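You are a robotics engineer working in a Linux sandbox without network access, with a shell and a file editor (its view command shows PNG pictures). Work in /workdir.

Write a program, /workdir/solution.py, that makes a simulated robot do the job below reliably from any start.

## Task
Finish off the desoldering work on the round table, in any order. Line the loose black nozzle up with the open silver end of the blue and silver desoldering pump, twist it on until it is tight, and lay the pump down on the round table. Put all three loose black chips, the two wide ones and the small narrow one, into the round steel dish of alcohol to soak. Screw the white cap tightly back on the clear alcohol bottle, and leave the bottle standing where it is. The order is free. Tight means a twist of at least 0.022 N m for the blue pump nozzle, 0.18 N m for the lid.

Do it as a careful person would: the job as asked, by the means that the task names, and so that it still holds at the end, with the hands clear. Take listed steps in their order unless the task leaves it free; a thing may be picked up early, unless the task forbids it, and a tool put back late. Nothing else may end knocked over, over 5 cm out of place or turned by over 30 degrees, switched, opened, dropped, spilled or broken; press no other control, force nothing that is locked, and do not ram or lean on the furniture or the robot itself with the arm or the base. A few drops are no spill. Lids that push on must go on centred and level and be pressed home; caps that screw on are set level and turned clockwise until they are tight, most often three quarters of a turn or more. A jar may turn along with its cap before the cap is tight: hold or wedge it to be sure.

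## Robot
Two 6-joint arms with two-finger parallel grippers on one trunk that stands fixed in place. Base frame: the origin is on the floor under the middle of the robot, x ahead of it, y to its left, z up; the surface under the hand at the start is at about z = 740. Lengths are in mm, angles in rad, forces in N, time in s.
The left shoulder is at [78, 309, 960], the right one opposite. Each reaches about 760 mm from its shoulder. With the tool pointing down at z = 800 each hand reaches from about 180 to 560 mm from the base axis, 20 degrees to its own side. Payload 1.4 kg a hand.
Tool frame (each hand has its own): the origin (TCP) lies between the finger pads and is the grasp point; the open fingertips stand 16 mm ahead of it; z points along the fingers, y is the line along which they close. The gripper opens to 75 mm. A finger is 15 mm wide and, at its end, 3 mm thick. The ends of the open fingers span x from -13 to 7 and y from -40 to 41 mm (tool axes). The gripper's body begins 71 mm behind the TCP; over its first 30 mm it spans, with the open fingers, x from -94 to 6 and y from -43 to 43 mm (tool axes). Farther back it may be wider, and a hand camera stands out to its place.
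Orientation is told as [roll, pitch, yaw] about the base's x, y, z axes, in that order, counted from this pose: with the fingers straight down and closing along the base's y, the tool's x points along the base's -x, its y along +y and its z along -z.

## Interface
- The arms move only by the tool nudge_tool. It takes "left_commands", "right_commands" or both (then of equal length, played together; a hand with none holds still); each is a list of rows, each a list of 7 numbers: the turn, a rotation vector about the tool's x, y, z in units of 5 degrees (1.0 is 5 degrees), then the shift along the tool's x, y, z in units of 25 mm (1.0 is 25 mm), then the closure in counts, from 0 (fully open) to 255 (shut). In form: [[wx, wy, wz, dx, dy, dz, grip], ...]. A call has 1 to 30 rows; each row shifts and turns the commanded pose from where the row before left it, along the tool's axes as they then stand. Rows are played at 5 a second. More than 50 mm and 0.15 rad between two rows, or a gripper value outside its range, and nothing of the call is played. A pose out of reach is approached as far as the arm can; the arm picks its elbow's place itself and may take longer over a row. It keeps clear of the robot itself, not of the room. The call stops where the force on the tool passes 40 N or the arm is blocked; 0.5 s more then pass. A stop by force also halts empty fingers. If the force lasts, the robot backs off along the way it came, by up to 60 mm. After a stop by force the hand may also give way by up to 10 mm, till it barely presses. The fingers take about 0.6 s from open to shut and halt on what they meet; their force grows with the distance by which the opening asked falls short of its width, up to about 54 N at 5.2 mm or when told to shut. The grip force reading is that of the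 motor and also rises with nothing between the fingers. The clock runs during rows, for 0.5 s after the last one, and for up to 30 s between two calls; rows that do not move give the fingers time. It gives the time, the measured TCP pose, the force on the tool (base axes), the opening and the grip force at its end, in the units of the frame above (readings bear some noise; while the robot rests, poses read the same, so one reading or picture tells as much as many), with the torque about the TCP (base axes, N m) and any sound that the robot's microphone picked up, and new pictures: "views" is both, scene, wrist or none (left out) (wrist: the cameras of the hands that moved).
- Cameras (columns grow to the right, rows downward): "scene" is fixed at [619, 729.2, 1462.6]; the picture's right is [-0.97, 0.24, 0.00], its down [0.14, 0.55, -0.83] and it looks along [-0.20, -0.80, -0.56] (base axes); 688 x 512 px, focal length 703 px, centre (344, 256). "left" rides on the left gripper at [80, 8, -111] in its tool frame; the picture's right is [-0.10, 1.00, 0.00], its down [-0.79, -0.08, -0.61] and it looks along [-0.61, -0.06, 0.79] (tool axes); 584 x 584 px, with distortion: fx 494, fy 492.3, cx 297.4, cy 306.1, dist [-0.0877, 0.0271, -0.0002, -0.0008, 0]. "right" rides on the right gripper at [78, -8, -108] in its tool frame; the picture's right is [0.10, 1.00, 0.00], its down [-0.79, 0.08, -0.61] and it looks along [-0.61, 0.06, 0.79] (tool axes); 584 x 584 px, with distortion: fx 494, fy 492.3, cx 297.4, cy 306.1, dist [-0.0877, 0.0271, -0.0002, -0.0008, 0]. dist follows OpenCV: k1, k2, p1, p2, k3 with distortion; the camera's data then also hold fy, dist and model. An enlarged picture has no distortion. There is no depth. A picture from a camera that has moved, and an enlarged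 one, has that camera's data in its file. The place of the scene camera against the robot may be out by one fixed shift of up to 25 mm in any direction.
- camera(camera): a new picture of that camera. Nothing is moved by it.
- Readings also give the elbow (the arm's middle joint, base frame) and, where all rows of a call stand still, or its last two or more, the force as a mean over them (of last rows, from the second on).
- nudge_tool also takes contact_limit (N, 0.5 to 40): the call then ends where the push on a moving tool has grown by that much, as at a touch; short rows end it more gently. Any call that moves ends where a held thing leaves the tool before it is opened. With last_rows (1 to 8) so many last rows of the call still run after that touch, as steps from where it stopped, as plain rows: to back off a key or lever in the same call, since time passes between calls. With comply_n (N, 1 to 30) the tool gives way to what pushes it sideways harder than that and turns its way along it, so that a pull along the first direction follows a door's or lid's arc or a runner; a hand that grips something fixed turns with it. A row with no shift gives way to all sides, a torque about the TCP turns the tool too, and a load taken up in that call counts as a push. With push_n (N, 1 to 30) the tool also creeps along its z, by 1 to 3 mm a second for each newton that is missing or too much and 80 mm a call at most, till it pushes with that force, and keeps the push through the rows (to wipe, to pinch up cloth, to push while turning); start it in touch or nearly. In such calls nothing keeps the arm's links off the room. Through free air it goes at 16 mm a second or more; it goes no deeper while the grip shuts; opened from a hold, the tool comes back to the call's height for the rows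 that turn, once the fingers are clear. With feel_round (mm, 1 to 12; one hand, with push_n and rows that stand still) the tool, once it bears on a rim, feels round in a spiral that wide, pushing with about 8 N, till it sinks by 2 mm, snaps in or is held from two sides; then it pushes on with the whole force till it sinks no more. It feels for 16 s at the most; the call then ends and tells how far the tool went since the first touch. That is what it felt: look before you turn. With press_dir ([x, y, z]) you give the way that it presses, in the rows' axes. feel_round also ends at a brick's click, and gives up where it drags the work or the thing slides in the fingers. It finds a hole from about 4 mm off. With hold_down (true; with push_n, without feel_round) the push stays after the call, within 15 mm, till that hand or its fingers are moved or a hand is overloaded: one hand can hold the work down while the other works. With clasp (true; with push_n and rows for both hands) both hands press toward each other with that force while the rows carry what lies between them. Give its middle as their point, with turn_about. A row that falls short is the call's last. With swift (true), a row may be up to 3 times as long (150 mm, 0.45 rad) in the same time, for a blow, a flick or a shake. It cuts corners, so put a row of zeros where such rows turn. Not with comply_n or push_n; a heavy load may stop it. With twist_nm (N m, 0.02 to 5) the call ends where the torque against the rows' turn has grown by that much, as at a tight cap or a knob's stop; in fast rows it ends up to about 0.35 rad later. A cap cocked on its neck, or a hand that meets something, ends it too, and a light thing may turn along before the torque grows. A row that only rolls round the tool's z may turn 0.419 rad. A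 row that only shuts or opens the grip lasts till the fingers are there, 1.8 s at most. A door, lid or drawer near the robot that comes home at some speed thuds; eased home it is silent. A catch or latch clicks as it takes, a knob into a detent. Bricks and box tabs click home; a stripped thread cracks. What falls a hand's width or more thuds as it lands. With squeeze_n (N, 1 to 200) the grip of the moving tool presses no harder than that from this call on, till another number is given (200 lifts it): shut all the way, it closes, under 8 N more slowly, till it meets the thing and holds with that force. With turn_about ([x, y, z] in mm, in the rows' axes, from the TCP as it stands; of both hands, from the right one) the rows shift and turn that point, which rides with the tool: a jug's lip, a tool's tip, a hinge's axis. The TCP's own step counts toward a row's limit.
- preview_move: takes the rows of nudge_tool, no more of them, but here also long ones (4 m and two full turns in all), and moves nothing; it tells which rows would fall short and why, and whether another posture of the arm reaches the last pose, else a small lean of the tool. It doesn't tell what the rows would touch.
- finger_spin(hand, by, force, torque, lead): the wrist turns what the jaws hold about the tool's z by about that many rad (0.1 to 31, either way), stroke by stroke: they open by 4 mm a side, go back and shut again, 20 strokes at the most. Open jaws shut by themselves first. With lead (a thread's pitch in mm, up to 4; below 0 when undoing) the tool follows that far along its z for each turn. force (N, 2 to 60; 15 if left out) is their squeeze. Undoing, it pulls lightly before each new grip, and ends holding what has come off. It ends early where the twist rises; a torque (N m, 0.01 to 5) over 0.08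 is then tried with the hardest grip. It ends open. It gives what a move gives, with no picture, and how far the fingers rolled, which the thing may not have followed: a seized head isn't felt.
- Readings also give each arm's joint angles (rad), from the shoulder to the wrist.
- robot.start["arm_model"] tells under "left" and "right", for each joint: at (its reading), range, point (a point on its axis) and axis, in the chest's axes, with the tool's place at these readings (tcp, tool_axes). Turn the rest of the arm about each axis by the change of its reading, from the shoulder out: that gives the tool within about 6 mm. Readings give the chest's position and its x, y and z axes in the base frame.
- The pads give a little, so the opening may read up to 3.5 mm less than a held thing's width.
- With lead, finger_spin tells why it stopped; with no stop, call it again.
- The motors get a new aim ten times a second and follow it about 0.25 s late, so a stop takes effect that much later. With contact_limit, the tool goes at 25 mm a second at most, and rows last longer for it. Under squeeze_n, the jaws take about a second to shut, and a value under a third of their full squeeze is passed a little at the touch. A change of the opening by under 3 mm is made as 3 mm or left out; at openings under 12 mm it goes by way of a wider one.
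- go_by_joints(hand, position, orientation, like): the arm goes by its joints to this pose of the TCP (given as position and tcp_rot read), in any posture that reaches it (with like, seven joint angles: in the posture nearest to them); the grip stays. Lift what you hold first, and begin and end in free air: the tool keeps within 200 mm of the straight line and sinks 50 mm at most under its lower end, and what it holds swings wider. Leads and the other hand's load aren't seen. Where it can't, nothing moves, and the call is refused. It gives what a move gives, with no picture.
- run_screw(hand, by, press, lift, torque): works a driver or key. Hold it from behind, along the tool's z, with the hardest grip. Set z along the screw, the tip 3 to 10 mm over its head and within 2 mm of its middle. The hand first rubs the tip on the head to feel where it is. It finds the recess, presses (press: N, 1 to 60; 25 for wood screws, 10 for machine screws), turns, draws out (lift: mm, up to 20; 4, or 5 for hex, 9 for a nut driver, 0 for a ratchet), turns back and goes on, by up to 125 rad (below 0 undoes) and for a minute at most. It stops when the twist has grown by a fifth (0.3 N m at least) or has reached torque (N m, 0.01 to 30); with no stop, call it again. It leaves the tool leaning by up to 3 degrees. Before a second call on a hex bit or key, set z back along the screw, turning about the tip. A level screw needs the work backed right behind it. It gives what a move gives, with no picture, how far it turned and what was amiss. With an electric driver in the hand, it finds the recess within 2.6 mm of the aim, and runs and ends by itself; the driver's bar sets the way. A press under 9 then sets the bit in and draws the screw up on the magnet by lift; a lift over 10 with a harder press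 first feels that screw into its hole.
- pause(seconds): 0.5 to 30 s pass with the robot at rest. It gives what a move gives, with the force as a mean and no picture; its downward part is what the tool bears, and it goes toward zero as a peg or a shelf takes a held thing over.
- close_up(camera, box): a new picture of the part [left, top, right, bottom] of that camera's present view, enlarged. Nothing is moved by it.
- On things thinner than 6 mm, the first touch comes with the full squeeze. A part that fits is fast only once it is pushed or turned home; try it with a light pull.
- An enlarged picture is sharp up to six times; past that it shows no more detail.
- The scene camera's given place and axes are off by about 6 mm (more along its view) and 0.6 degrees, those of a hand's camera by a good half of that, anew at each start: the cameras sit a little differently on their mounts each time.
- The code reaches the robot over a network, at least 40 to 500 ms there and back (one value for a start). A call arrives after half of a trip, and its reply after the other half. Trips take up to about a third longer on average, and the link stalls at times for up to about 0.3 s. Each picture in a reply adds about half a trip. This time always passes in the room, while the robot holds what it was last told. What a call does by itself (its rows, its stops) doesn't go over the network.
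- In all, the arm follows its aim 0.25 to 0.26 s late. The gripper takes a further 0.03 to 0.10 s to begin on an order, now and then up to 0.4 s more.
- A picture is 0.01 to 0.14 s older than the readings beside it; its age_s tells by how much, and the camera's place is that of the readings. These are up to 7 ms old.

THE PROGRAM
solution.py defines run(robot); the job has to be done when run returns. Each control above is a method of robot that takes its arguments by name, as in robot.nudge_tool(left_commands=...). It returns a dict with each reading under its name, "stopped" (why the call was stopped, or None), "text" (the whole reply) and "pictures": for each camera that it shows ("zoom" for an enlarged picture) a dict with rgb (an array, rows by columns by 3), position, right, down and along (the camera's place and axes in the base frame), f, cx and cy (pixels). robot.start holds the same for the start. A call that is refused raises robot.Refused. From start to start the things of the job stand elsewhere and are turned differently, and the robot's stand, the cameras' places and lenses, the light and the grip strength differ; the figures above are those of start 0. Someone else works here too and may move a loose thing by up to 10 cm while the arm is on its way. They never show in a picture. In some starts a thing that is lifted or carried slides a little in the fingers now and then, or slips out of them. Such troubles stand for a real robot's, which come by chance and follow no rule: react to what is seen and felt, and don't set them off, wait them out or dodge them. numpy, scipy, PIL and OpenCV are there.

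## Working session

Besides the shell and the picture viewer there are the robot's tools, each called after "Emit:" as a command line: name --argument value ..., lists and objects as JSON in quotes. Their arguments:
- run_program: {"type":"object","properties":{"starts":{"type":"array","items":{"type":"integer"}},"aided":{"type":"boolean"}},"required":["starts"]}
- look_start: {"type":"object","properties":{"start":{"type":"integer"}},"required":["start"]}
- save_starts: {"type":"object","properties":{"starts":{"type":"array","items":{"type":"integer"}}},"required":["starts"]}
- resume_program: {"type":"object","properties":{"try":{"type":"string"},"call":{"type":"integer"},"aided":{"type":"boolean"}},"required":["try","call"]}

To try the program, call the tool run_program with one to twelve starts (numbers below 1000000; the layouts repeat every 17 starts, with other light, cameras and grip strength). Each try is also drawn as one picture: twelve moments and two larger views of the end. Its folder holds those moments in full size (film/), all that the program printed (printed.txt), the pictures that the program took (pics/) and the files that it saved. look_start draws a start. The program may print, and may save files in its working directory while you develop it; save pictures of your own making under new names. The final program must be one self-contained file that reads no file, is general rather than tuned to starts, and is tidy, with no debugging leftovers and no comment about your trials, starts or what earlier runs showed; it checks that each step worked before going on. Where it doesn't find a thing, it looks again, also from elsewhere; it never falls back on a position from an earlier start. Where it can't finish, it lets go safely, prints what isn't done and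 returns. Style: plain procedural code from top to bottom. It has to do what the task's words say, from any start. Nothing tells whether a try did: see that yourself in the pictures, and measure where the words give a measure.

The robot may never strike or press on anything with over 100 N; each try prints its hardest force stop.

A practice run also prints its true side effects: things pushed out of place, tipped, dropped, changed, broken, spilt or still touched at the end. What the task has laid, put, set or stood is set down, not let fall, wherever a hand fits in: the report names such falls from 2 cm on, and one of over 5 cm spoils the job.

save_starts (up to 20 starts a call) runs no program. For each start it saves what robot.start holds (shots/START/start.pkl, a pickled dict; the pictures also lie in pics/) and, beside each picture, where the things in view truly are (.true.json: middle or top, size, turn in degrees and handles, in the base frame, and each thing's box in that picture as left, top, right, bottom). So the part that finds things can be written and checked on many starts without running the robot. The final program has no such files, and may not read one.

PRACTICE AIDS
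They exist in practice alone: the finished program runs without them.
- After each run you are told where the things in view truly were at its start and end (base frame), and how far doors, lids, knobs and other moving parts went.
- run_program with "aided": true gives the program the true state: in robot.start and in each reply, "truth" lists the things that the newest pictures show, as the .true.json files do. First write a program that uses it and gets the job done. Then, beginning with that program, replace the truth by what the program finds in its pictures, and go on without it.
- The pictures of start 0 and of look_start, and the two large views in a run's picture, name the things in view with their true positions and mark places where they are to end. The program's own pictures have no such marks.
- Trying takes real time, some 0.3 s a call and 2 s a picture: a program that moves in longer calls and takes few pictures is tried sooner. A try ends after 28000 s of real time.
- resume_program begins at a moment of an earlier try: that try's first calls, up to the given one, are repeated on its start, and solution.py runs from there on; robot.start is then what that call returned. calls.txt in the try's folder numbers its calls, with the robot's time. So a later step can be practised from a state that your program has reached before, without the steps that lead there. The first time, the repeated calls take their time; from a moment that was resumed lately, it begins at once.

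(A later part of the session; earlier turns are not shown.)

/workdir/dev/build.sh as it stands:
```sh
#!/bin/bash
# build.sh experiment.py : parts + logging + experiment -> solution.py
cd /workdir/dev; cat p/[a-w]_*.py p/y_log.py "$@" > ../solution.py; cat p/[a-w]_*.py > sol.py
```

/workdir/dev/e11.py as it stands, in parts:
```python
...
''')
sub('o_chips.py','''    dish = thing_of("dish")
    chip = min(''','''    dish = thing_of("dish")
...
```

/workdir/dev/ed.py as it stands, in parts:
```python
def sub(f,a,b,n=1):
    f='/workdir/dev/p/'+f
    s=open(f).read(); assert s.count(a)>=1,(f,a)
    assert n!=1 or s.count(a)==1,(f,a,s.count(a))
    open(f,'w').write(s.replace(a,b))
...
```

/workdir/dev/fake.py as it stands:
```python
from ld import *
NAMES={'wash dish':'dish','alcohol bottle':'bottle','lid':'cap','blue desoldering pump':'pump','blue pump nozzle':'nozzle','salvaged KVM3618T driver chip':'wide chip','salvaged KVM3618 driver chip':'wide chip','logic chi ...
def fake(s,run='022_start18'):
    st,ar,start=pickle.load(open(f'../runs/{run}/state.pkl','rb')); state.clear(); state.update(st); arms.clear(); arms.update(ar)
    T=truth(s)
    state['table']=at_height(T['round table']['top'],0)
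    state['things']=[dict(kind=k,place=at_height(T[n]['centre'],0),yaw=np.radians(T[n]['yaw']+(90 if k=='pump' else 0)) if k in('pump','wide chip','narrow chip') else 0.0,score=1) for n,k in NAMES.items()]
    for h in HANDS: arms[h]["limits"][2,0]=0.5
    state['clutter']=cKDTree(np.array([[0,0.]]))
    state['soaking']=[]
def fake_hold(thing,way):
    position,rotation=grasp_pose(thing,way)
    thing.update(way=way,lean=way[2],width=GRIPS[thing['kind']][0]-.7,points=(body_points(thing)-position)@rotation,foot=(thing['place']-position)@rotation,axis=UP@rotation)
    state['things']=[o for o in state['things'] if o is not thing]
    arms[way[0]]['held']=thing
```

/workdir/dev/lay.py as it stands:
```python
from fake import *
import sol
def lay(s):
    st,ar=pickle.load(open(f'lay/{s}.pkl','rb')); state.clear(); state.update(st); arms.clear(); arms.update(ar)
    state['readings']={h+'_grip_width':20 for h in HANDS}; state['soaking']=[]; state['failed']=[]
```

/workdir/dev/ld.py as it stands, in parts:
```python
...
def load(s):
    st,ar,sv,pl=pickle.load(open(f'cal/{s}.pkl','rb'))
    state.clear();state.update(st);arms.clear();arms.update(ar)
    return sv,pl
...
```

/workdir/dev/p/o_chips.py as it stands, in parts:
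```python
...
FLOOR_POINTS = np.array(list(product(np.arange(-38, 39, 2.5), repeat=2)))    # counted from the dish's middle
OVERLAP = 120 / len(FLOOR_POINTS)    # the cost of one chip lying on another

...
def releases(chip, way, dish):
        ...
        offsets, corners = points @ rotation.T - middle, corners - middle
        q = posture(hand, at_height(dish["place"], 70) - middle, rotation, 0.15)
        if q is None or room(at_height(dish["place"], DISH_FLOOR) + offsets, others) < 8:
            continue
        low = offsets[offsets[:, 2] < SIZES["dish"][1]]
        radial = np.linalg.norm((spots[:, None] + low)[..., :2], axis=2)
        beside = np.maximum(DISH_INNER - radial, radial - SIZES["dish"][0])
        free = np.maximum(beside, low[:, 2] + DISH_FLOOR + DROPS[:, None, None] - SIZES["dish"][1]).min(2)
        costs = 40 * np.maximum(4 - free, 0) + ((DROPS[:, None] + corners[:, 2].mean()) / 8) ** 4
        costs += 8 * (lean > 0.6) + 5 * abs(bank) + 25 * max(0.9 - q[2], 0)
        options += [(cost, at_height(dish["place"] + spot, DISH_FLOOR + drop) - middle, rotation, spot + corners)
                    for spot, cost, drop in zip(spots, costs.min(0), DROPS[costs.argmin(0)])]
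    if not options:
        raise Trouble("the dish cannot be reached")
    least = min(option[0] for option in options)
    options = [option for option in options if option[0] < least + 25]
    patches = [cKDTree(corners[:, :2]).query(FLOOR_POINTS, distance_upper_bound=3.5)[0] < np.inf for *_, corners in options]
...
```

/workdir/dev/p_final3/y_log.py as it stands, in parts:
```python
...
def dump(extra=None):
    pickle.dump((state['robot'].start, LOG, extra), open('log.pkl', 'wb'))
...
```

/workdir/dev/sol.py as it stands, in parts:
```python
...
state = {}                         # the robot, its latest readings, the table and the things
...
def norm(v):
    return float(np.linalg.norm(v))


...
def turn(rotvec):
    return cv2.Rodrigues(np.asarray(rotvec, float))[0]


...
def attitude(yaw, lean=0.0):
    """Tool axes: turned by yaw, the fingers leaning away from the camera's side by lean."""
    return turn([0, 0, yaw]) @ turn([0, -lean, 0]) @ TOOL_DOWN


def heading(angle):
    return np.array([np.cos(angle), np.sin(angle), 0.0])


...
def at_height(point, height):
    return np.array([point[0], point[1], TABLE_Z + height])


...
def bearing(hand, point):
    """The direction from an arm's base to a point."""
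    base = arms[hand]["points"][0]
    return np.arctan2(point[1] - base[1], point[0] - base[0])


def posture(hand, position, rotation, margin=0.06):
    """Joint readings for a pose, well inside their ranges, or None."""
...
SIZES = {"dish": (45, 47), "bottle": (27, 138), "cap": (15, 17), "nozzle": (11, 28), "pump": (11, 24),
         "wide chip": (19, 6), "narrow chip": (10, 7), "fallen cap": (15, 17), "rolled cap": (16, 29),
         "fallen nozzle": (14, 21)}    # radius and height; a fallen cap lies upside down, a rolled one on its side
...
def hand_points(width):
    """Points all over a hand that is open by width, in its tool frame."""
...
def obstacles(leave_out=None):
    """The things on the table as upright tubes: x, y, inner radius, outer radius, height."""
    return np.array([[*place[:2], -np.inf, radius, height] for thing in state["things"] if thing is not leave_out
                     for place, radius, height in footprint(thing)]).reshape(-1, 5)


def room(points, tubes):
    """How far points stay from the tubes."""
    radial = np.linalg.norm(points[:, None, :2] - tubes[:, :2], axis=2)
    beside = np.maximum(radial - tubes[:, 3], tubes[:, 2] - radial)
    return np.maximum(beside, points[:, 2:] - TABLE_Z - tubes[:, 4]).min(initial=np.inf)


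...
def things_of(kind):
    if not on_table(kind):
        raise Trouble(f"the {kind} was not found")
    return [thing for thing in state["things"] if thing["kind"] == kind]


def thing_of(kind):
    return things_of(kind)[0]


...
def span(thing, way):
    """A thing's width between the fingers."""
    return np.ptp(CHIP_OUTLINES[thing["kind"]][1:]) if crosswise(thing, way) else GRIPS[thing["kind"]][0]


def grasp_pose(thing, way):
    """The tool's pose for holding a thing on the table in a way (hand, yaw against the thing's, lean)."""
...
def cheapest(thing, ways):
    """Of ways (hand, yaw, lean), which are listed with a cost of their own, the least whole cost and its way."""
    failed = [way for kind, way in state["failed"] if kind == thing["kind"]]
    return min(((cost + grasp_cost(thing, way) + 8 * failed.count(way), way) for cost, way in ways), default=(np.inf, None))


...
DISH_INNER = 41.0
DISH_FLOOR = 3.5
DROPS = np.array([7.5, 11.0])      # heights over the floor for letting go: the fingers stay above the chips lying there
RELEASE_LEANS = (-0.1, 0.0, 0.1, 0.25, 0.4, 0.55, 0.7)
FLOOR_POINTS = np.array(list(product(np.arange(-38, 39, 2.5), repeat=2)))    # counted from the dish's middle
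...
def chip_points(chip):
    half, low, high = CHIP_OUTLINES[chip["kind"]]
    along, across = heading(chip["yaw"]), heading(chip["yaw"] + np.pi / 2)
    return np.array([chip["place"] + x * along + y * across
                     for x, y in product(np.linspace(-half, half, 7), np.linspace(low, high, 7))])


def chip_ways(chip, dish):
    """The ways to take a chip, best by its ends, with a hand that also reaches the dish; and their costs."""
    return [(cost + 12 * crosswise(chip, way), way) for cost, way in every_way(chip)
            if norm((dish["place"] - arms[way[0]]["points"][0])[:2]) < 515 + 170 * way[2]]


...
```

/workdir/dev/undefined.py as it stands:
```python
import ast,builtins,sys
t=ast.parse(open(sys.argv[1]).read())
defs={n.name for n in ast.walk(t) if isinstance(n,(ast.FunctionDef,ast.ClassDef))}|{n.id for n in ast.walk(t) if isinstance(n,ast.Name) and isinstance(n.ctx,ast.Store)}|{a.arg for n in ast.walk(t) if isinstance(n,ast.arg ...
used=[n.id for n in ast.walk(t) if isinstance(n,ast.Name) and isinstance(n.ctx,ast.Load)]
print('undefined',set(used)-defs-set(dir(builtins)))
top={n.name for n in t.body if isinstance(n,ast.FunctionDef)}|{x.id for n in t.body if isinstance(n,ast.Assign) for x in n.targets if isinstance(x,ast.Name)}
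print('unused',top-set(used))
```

View /tmp/plan.png

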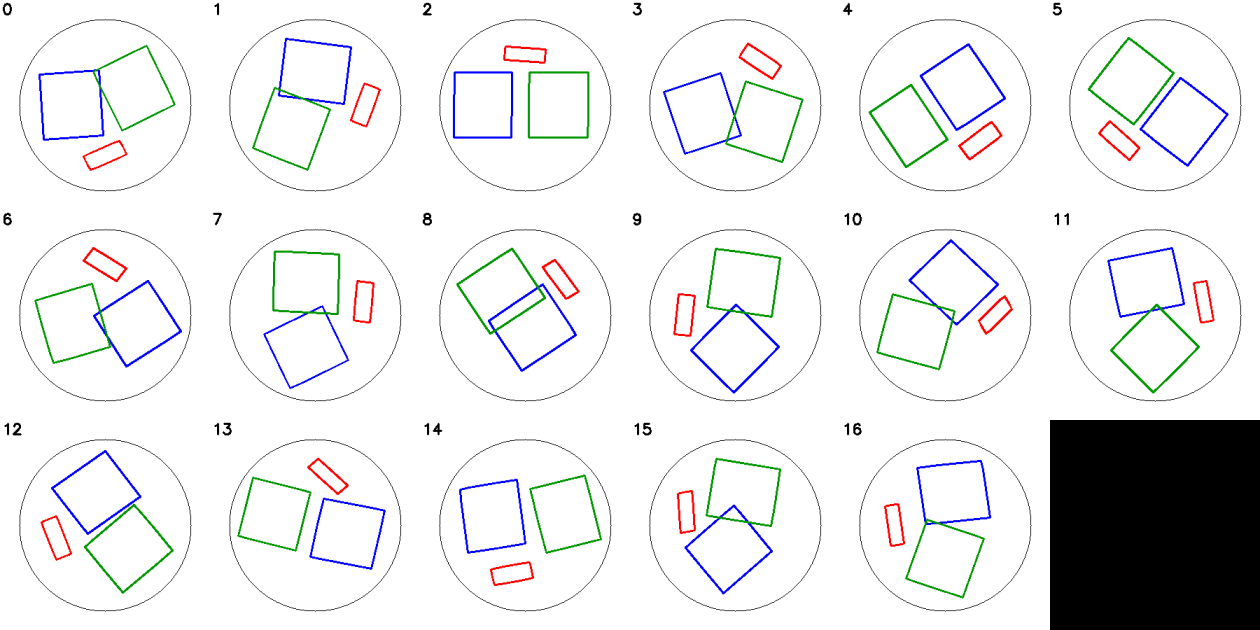

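```bash
cd /workdir/dev; python3 - <<'EOF' && cat p/[a-w]_*.py > sol.py && time python3 t96.py
from ed import sub
sub('o_chips.py','corners[:, 2].mean()) / 8) ** 4','corners[:, 2].mean()) / 8.5) ** 6')
EOF
```

```text
 0 r470 | r pl0.25 rl0.10 b0.00 ov0.00 w4.1 fall10 q1.15 | r pl0.25 rl0.10 b0.00 ov0.08 w4.1 fall10 q1.13 | r pl0.55 rl0.20 b0.17 ov0.00 w4.4 fall11 q1.11
 1 r517 | r pl0.25 rl0.55 b0.00 ov0.00 w5.0 fall12 q1.41 | r pl0.25 rl0.30 b0.16 ov0.18 w3.9 fall10 q0.94 | r pl0.25 rl0.17 b-0.17 ov0.00 w4.4 fall10 q0.87
 2 r464 | r pl0.25 rl0.55 b0.00 ov0.00 w4.1 fall12 q1.42 | r pl0.25 rl0.10 b0.00 ov0.00 w4.8 fall10 q1.12 | r pl0.00 rl0.70 b0.00 ov0.00 w5.1 fall10 q1.79
 3 r501 | r pl0.25 rl0.10 b0.00 ov0.00 w4.2 fall10 q0.83 | l pl0.25 rl0.10 b0.00 ov0.10 w4.3 fall10 q0.87 | r pl0.25 rl0.70 b0.00 ov0.00 w4.1 fall9 q1.46
 4 r419 | r pl0.25 rl0.10 b0.00 ov0.00 w4.1 fall10 q1.46 | r pl0.70 rl0.57 b0.14 ov0.06 w4.8 fall12 q1.79 | r pl0.00 rl0.10 b0.00 ov0.00 w4.2 fall11 q1.30
 5 r466 | r pl0.25 rl0.10 b0.00 ov0.00 w5.4 fall13 q1.06 | r pl0.25 rl0.55 b0.00 ov0.00 w4.8 fall12 q1.69 | r pl0.25 rl0.10 b0.00 ov0.00 w4.3 fall9 q1.04
 6 r500 | r pl0.25 rl0.30 b-0.16 ov0.00 w4.7 fall10 q1.08 | r pl0.25 rl0.10 b0.00 ov0.16 w4.7 fall10 q0.86 | r pl0.25 rl0.64 b0.28 ov0.00 w4.0 fall11 q1.57
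 7 r504 | r pl0.25 rl0.30 b0.16 ov0.00 w4.7 fall10 q0.89 | r pl0.70 rl0.57 b0.14 ov0.14 w4.0 fall12 q1.53 | r pl0.25 rl0.17 b-0.17 ov0.00 w4.7 fall10 q0.99
 8 r561 | r pl0.40 rl0.40 b0.00 ov0.00 w4.7 fall11 q0.79 | r pl0.40 rl0.55 b0.00 ov0.29 w4.0 fall10 q1.06 | r pl0.55 rl0.17 b-0.17 ov0.00 w4.3 fall11 q0.61
 9 r505 | r pl0.25 rl0.30 b0.16 ov0.00 w5.0 fall10 q1.13 | l pl0.40 rl0.55 b0.00 ov0.14 w4.3 fall10 q0.83 | r pl0.00 rl0.72 b-0.13 ov0.00 w4.1 fall10 q1.69
10 r553 | r pl0.25 rl0.55 b0.00 ov0.00 w3.8 fall12 q0.99 | r pl0.25 rl0.30 b0.16 ov0.14 w4.7 fall10 q0.64 | l pl0.70 rl0.64 b-0.28 ov0.00 w4.4 fall11 q0.85
11 r499 | r pl0.25 rl0.55 b0.00 ov0.00 w5.1 fall12 q1.50 | r pl0.25 rl0.30 b0.16 ov0.14 w4.7 fall10 q0.95 | r pl0.70 rl0.17 b-0.17 ov0.00 w5.0 fall10 q1.03
12 r480 | r pl0.25 rl0.10 b0.00 ov0.00 w5.4 fall13 q0.98 | r pl0.25 rl0.10 b0.00 ov0.06 w4.7 fall10 q1.05 | r pl0.25 rl0.70 b0.00 ov0.00 w5.3 fall9 q1.61
13 r554 | l pl0.55 rl0.57 b-0.14 ov0.00 w3.8 fall13 q0.85 | r pl0.25 rl0.55 b0.00 ov0.27 w5.4 fall12 q1.00 | r pl0.70 rl0.17 b0.17 ov0.00 w4.5 fall12 q0.71
14 r461 | r pl0.25 rl0.55 b0.00 ov0.00 w5.1 fall12 q1.73 | r pl0.25 rl0.00 b0.00 ov0.02 w4.1 fall11 q0.99 | r pl0.25 rl0.10 b0.00 ov0.00 w5.2 fall9 q1.11
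15 r543 | r pl0.25 rl0.40 b0.00 ov0.00 w3.5 fall10 q1.02 | r pl0.25 rl0.55 b0.00 ov0.29 w4.7 fall12 q1.21 | r pl0.70 rl0.17 b-0.17 ov0.00 w4.2 fall12 q0.89
16 r505 | r pl0.25 rl0.10 b0.00 ov0.00 w4.9 fall10 q0.71 | r pl0.55 rl0.57 b-0.14 ov0.10 w4.0 fall10 q1.27 | r pl0.70 rl0.20 b0.17 ov0.00 w3.9 fall11 q1.06
real	4m55.239s
user	5m4.141s
sys	0m2.468s
```

View /tmp/plan.png

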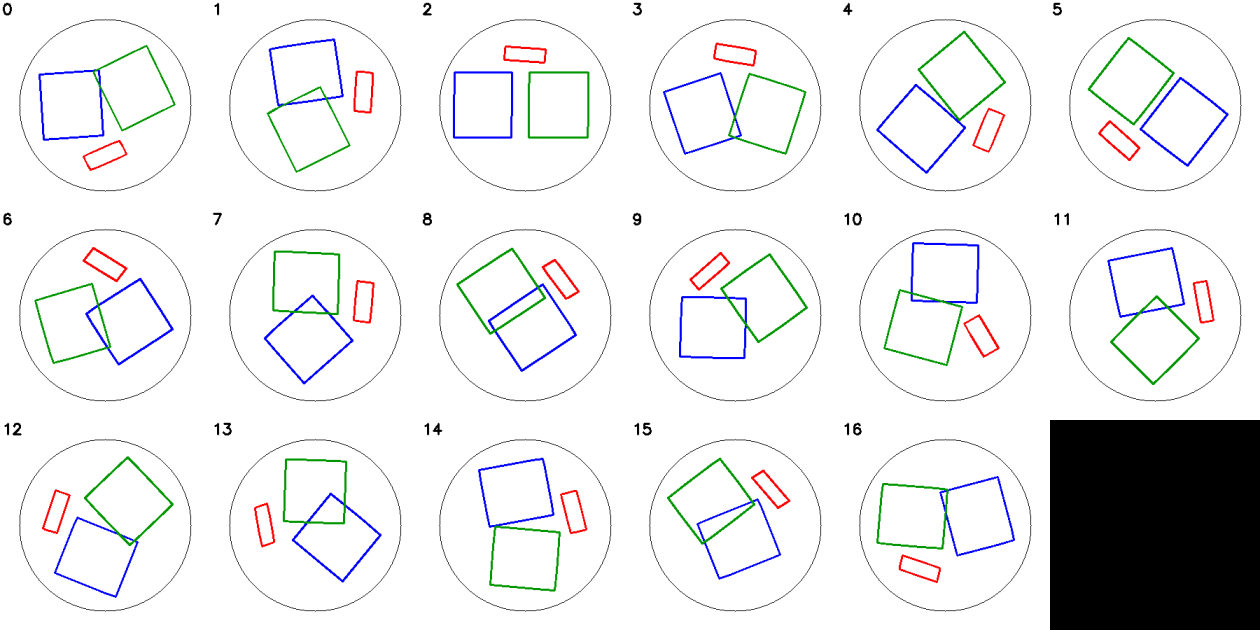

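```bash
cd /workdir/dev; cat > t110.py <<'EOF'
from lay import *
import sys
from multiprocessing import Pool
src=open('sol.py').read()
# cache the raw options of every chip of every layout: wall cost, fall, other cost
def raw(chip,way,dish):
    hand,(position,rotation)=way[0],grasp_pose(chip,way)
    in_hand=(chip_points(chip)-position)@rotation
    points=np.vstack([hand_points(span(chip,way)+5),in_hand])
    spots=np.array([r*heading(a) for r in (2,7,12,16,20,24) for a in np.arange(24)*np.pi/12])
    O=[];C=[];others=obstacles(dish)
    for roll,lean,bank in product(np.linspace(-1.9,1.9,15),RELEASE_LEANS,(0.0,-0.17,0.17,-0.34,0.34)):
        rotation=attitude(bearing(hand,dish['place'])+roll,lean)@turn([bank,0,0])
        corners=in_hand@rotation.T; middle=np.r_[corners.mean(0)[:2],corners[:,2].min()]
        offsets,corners=points@rotation.T-middle,corners-middle
        q=posture(hand,at_height(dish['place'],70)-middle,rotation,0.15)
        if q is None or room(at_height(dish['place'],DISH_FLOOR)+offsets,others)<8: continue
        low=offsets[offsets[:,2]<SIZES['dish'][1]]
        radial=np.linalg.norm((spots[:,None]+low)[...,:2],axis=2)
        beside=np.maximum(DISH_INNER-radial,radial-SIZES['dish'][0])
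        free=np.maximum(beside,low[:,2]+DISH_FLOOR+DROPS[:,None,None]-SIZES['dish'][1]).min(2)
        for d in range(2):
            for k,spot in enumerate(spots):
                if free[d,k]>2.5:
                    O.append((40*max(4-free[d,k],0)+8*(lean>.6)+5*abs(bank)+25*max(.9-q[2],0),DROPS[d]+corners[:,2].mean(),len(O)if 0 else hash((roll,lean,bank,k))%2**31)); C.append((spot+corners)[:,:2])
    return np.array(O),np.array(C,np.float32)
def one(s):
    lay(s); dish=thing_of('dish'); out=[]
    for kind in ('wide chip','wide chip','narrow chip'):
        chip=min(things_of(kind),key=lambda chip: cheapest(chip,chip_ways(chip,dish))[0])
        way=cheapest(chip,chip_ways(chip,dish))[1]
        state['things']=[t for t in state['things'] if t is not chip]
        O,C=raw(chip,way,dish)
        keep=O[:,0]+(O[:,1]/9.5)**4<(O[:,0]+(O[:,1]/9.5)**4).min()+40
        O,C=O[keep],C[keep]
        P=np.array([cKDTree(c).query(FLOOR_POINTS,distance_upper_bound=3.5)[0]<np.inf for c in C])
        out.append((O,C,P))
    return out
with Pool(2) as p: pickle.dump(p.map(one,range(17)),open('/tmp/rel.pkl','wb'))
EOF
cat > t111.py <<'EOF'
import pickle,numpy as np,cv2
D=pickle.load(open('/tmp/rel.pkl','rb')); rng=np.random.default_rng(0)
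def share(a,b):
    a,b=cv2.convexHull(a.astype(np.float32)),cv2.convexHull(b.astype(np.float32))
    return cv2.intersectConvexConvex(a,b)[0]/cv2.contourArea(a)
def plan(L,fall,W,look):
    opts=[]
    for O,C,P in L:
        c=O[:,0]+fall(O[:,1]); order=np.argsort(c); first=order[np.unique(O[order,2],return_index=True)[1]]
        first=first[c[first]<c.min()+25]; opts.append((c[first],C[first],P[first].astype(np.float32),O[first,1]))
    soak=np.zeros(opts[0][2].shape[1],np.float32); n=len(soak); res=[]
    for i in range(3):
        c,C,P,F=opts[i]; c=c+W[i]/n*P@soak/P.mean(1); cov=P+soak
        for j in range(i+1,look):
            lc,_,lp,_=opts[j]; t=lc+W[j]/n*cov@lp.T/lp.mean(1); c=c+t.min(1); cov=cov+lp[t.argmin(1)]
        b=c.argmin(); soak=soak+P[b]; res.append((C[b],F[b]))
    return res
falls={'8^4':lambda x:(x/8)**4,'8.5^6':lambda x:(x/8.5)**6,'9.5^6':lambda x:(x/9.5)**6,'10.5^8':lambda x:(x/10.5)**8}
for name,W,look in [('8^4',(120,120,120),2),('8^4',(120,120,120),3),('8.5^6',(120,120,120),3),('9.5^6',(120,120,120),3),('9.5^6',(200,200,70),3),('9.5^6',(200,200,120),3),('10.5^8',(200,200,70),3),('10.5^8',(200,200,120),3),('10.5^8',(120,120,120),3),('10.5^8',(120,120,60),3)]:
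    S=[];F=[]
    for L in D:
        r=plan(L,falls[name],W,look); F+=[x[1] for x in r]
        for _ in range(300):
            a,b,c=[x[0]+rng.normal(0,3,2) for x in r]
            S.append((share(b,a),share(c,a)+share(c,b)))
    S=np.array(S); F=np.array(F)
    print(f"{name:7s} {W} look{look}: wide>2% {np.mean(S[:,0]>.02):.2f} wide>30% {np.mean(S[:,0]>.3):.3f} narrow>5% {np.mean(S[:,1]>.05):.2f} narrow>40% {np.mean(S[:,1]>.4):.3f} fall mean {F.mean():.1f} max {F.max():.1f} n>14.5 {np.sum(F>14.5)}",flush=True)
EOF
time python3 t110.py && time python3 t111.py
```

```text
8^4     (120, 120, 120) look2: wide>2% 0.23 wide>30% 0.002 narrow>5% 0.24 narrow>40% 0.036 fall mean 11.1 max 14.3 n>14.5 0
8^4     (120, 120, 120) look3: wide>2% 0.34 wide>30% 0.009 narrow>5% 0.06 narrow>40% 0.008 fall mean 11.9 max 17.5 n>14.5 3
8.5^6   (120, 120, 120) look3: wide>2% 0.56 wide>30% 0.038 narrow>5% 0.06 narrow>40% 0.006 fall mean 10.7 max 13.3 n>14.5 0
9.5^6   (120, 120, 120) look3: wide>2% 0.43 wide>30% 0.019 narrow>5% 0.04 narrow>40% 0.004 fall mean 11.4 max 15.6 n>14.5 1
9.5^6   (200, 200, 70) look3: wide>2% 0.20 wide>30% 0.001 narrow>5% 0.08 narrow>40% 0.007 fall mean 11.6 max 14.2 n>14.5 0
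9.5^6   (200, 200, 120) look3: wide>2% 0.21 wide>30% 0.001 narrow>5% 0.06 narrow>40% 0.006 fall mean 11.7 max 15.5 n>14.5 1
10.5^8  (200, 200, 70) look3: wide>2% 0.18 wide>30% 0.002 narrow>5% 0.09 narrow>40% 0.009 fall mean 11.6 max 14.2 n>14.5 0
10.5^8  (200, 200, 120) look3: wide>2% 0.21 wide>30% 0.001 narrow>5% 0.06 narrow>40% 0.005 fall mean 11.6 max 14.0 n>14.5 0
10.5^8  (120, 120, 120) look3: wide>2% 0.45 wide>30% 0.025 narrow>5% 0.05 narrow>40% 0.004 fall mean 11.4 max 13.6 n>14.5 0
10.5^8  (120, 120, 60) look3: wide>2% 0.37 wide>30% 0.020 narrow>5% 0.08 narrow>40% 0.005 fall mean 11.4 max 13.6 n>14.5 0
real	1m43.259s
user	3m13.576s
sys	0m1.800s

real	0m37.134s
user	1m6.650s
sys	0m5.921s
```

```bash
cd /workdir/dev; python3 - <<'EOF'
s=open('t111.py').read()
i=s.index('for name,W,look in'); j=s.index('\n',i)
s=s[:i]+"for name,W,look in [('10.5^8',(w,w,w),3) for w in (180,200,240,300)]:"+s[j:]
open('t111.py','w').write(s)
EOF
python3 t111.py
```

```text
10.5^8  (180, 180, 180) look3: wide>2% 0.31 wide>30% 0.002 narrow>5% 0.05 narrow>40% 0.004 fall mean 11.5 max 14.0 n>14.5 0
10.5^8  (200, 200, 200) look3: wide>2% 0.26 wide>30% 0.006 narrow>5% 0.05 narrow>40% 0.006 fall mean 11.7 max 14.0 n>14.5 0
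10.5^8  (240, 240, 240) look3: wide>2% 0.20 wide>30% 0.004 narrow>5% 0.05 narrow>40% 0.005 fall mean 11.9 max 15.5 n>14.5 1
10.5^8  (300, 300, 300) look3: wide>2% 0.16 wide>30% 0.007 narrow>5% 0.04 narrow>40% 0.003 fall mean 12.0 max 15.5 n>14.5 1
```

```bash
cd /workdir/dev; python3 - <<'EOF' && cat p/[a-w]_*.py > sol.py && time python3 t96.py
from ed import sub
sub('o_chips.py','corners[:, 2].mean()) / 8.5) ** 6','corners[:, 2].mean()) / 10.5) ** 8')
sub('o_chips.py','OVERLAP = 120 /','OVERLAP = 220 /')
sub('o_chips.py','costs = 40 * np.maximum(4 - free, 0)','costs = 60 * np.maximum(4 - free, 0)')
EOF
```

```text
 0 r470 | r pl0.25 rl0.10 b0.00 ov0.00 w5.4 fall13 q1.05 | r pl0.25 rl0.70 b0.00 ov0.00 w4.9 fall14 q1.89 | r pl0.55 rl0.00 b0.00 ov0.00 w5.4 fall10 q1.14
 1 r517 | r pl0.25 rl0.55 b0.00 ov0.00 w5.1 fall12 q0.82 | r pl0.25 rl0.42 b0.32 ov0.00 w3.8 fall12 q0.85 | r pl0.25 rl0.70 b0.00 ov0.00 w4.1 fall9 q1.59
 2 r464 | r pl0.25 rl0.55 b0.00 ov0.00 w4.1 fall12 q1.42 | r pl0.25 rl0.10 b0.00 ov0.00 w4.8 fall10 q1.12 | r pl0.00 rl0.70 b0.00 ov0.00 w5.1 fall10 q1.79
 3 r501 | r pl0.25 rl0.70 b0.00 ov0.00 w4.9 fall14 q1.69 | l pl0.25 rl0.10 b0.00 ov0.04 w4.3 fall10 q0.87 | r pl0.25 rl0.17 b0.17 ov0.00 w4.9 fall10 q1.03
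 4 r419 | r pl0.25 rl0.55 b0.00 ov0.00 w4.1 fall12 q1.56 | r pl0.70 rl0.10 b0.00 ov0.00 w4.3 fall16 q1.47 | r pl0.00 rl0.10 b0.00 ov0.00 w4.2 fall11 q1.19
 5 r466 | r pl0.25 rl0.10 b0.00 ov0.00 w5.4 fall13 q1.06 | r pl0.25 rl0.55 b0.00 ov0.00 w4.8 fall12 q1.69 | r pl0.25 rl0.10 b0.00 ov0.00 w5.4 fall12 q1.09
 6 r500 | r pl0.25 rl0.57 b0.14 ov0.00 w4.0 fall14 q1.55 | r pl0.25 rl0.30 b0.16 ov0.08 w4.0 fall14 q1.11 | r pl0.25 rl0.17 b-0.17 ov0.00 w4.9 fall10 q1.04
 7 r504 | r pl0.25 rl0.30 b0.16 ov0.00 w4.0 fall14 q1.04 | r pl0.70 rl0.57 b0.14 ov0.08 w4.0 fall12 q1.53 | r pl0.25 rl0.17 b-0.17 ov0.00 w4.7 fall10 q0.99
 8 r561 | r pl0.40 rl0.43 b-0.16 ov0.00 w3.8 fall13 q0.74 | r pl0.40 rl0.57 b0.14 ov0.18 w4.6 fall12 q0.73 | r pl0.55 rl0.72 b-0.13 ov0.00 w4.4 fall9 q1.29
 9 r505 | r pl0.25 rl0.70 b0.00 ov0.00 w4.2 fall14 q0.96 | l pl0.40 rl0.57 b-0.14 ov0.00 w5.0 fall12 q0.68 | r pl0.00 rl0.64 b0.28 ov0.00 w4.0 fall13 q1.59
10 r553 | r pl0.25 rl0.55 b0.00 ov0.00 w3.8 fall12 q0.99 | r pl0.25 rl0.30 b0.16 ov0.06 w4.0 fall14 q0.62 | l pl0.70 rl0.64 b-0.28 ov0.00 w4.4 fall11 q0.85
11 r499 | r pl0.25 rl0.20 b-0.17 ov0.00 w4.1 fall12 q1.17 | r pl0.25 rl0.70 b0.00 ov0.00 w4.1 fall14 q1.01 | r pl0.70 rl0.30 b-0.16 ov0.00 w4.0 fall10 q1.02
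12 r480 | r pl0.25 rl0.57 b-0.14 ov0.00 w4.0 fall14 q1.65 | r pl0.25 rl0.10 b0.00 ov0.06 w3.9 fall10 q0.95 | r pl0.25 rl0.00 b0.00 ov0.00 w4.2 fall12 q1.02
13 r554 | l pl0.55 rl0.70 b0.00 ov0.00 w4.9 fall13 q0.77 | r pl0.25 rl0.70 b0.00 ov0.12 w5.4 fall14 q1.35 | r pl0.70 rl0.42 b0.32 ov0.00 w4.1 fall12 q0.90
14 r461 | r pl0.25 rl0.17 b0.17 ov0.00 w4.1 fall14 q1.51 | r pl0.25 rl0.10 b0.00 ov0.00 w4.4 fall12 q1.10 | r pl0.25 rl0.17 b0.17 ov0.00 w4.5 fall10 q1.06
15 r543 | r pl0.25 rl0.30 b0.16 ov0.00 w4.0 fall14 q0.78 | r pl0.25 rl0.57 b-0.14 ov0.08 w5.4 fall14 q0.94 | r pl0.70 rl0.35 b0.33 ov0.00 w3.9 fall13 q1.09
16 r505 | r pl0.25 rl0.70 b0.00 ov0.00 w4.3 fall14 q1.61 | r pl0.55 rl0.25 b0.00 ov0.02 w4.1 fall13 q1.05 | r pl0.70 rl0.00 b0.00 ov0.00 w4.8 fall10 q0.82
real	6m5.473s
user	6m12.690s
sys	0m3.836s
```

View /tmp/plan.png

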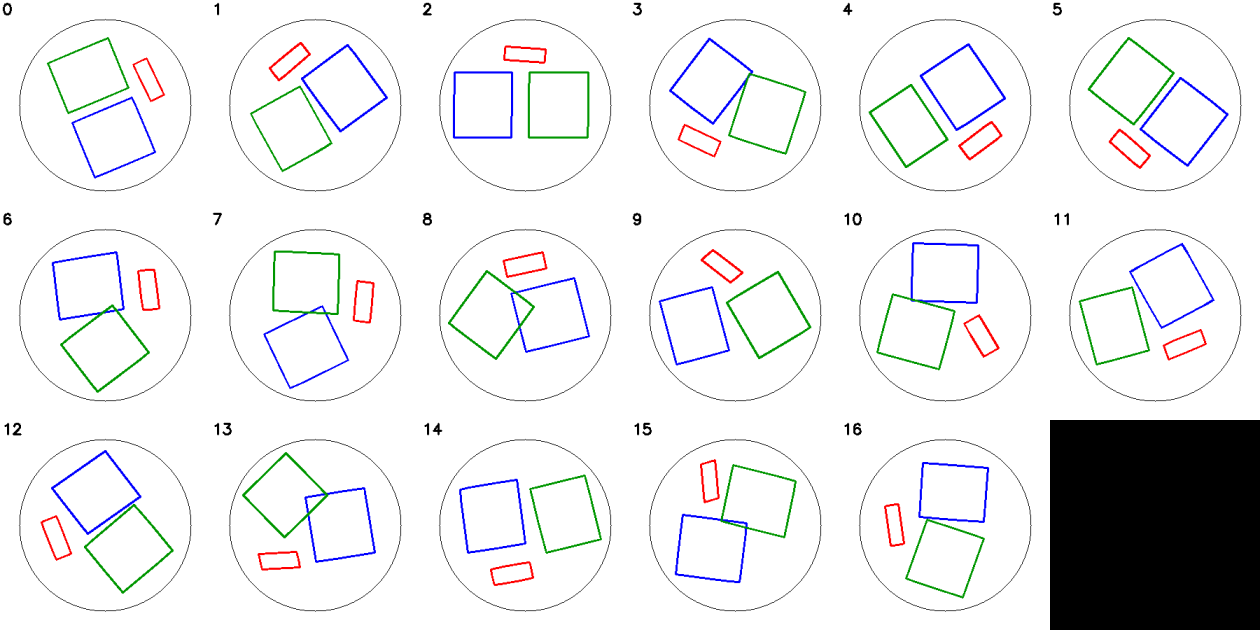

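```bash
cd /workdir/dev; ./build.sh; python3 undefined.py sol.py; python3 -c "open('../solution.py','w').write(open('sol.py').read().rstrip('\n')+'\n')"; cp ../solution.py final4.py; rm -rf p_final4; cp -r p p_final4; diff final3.py final4.py
```

```text
undefined set()
unused set()
1815c1815
< OVERLAP = 120 / len(FLOOR_POINTS)    # the cost of one chip lying on another
---
> OVERLAP = 220 / len(FLOOR_POINTS)    # the cost of one chip lying on another
1853c1853
<         costs = 40 * np.maximum(4 - free, 0) + ((DROPS[:, None] + corners[:, 2].mean()) / 8) ** 4
---
>         costs = 60 * np.maximum(4 - free, 0) + ((DROPS[:, None] + corners[:, 2].mean()) / 10.5) ** 8
1866c1866
<     """A pose from which a held chip comes to lie beside the others and leaves room for a wide one still to come.
---
>     """A pose from which a held chip comes to lie beside the others and leaves room for those still to come.
1873,1874c1873,1875
<     for other in state["things"]:
<         cost, way = cheapest(other, chip_ways(other, dish)) if other["kind"] == "wide chip" else (np.inf, None)
---
>     covered = patches + state["soaking"]
>     for other in [thing for kind in CHIP_OUTLINES for thing in state["things"] if thing["kind"] == kind]:
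>         cost, way = cheapest(other, chip_ways(other, dish))
1877c1878,1880
<             costs += (later_costs + OVERLAP * (patches + state["soaking"]) @ later_patches.T / later_patches.mean(1)).min(1)
---
>             later_costs = later_costs + OVERLAP * covered @ later_patches.T / later_patches.mean(1)
>             costs += later_costs.min(1)
>             covered += later_patches[later_costs.argmin(1)]
```

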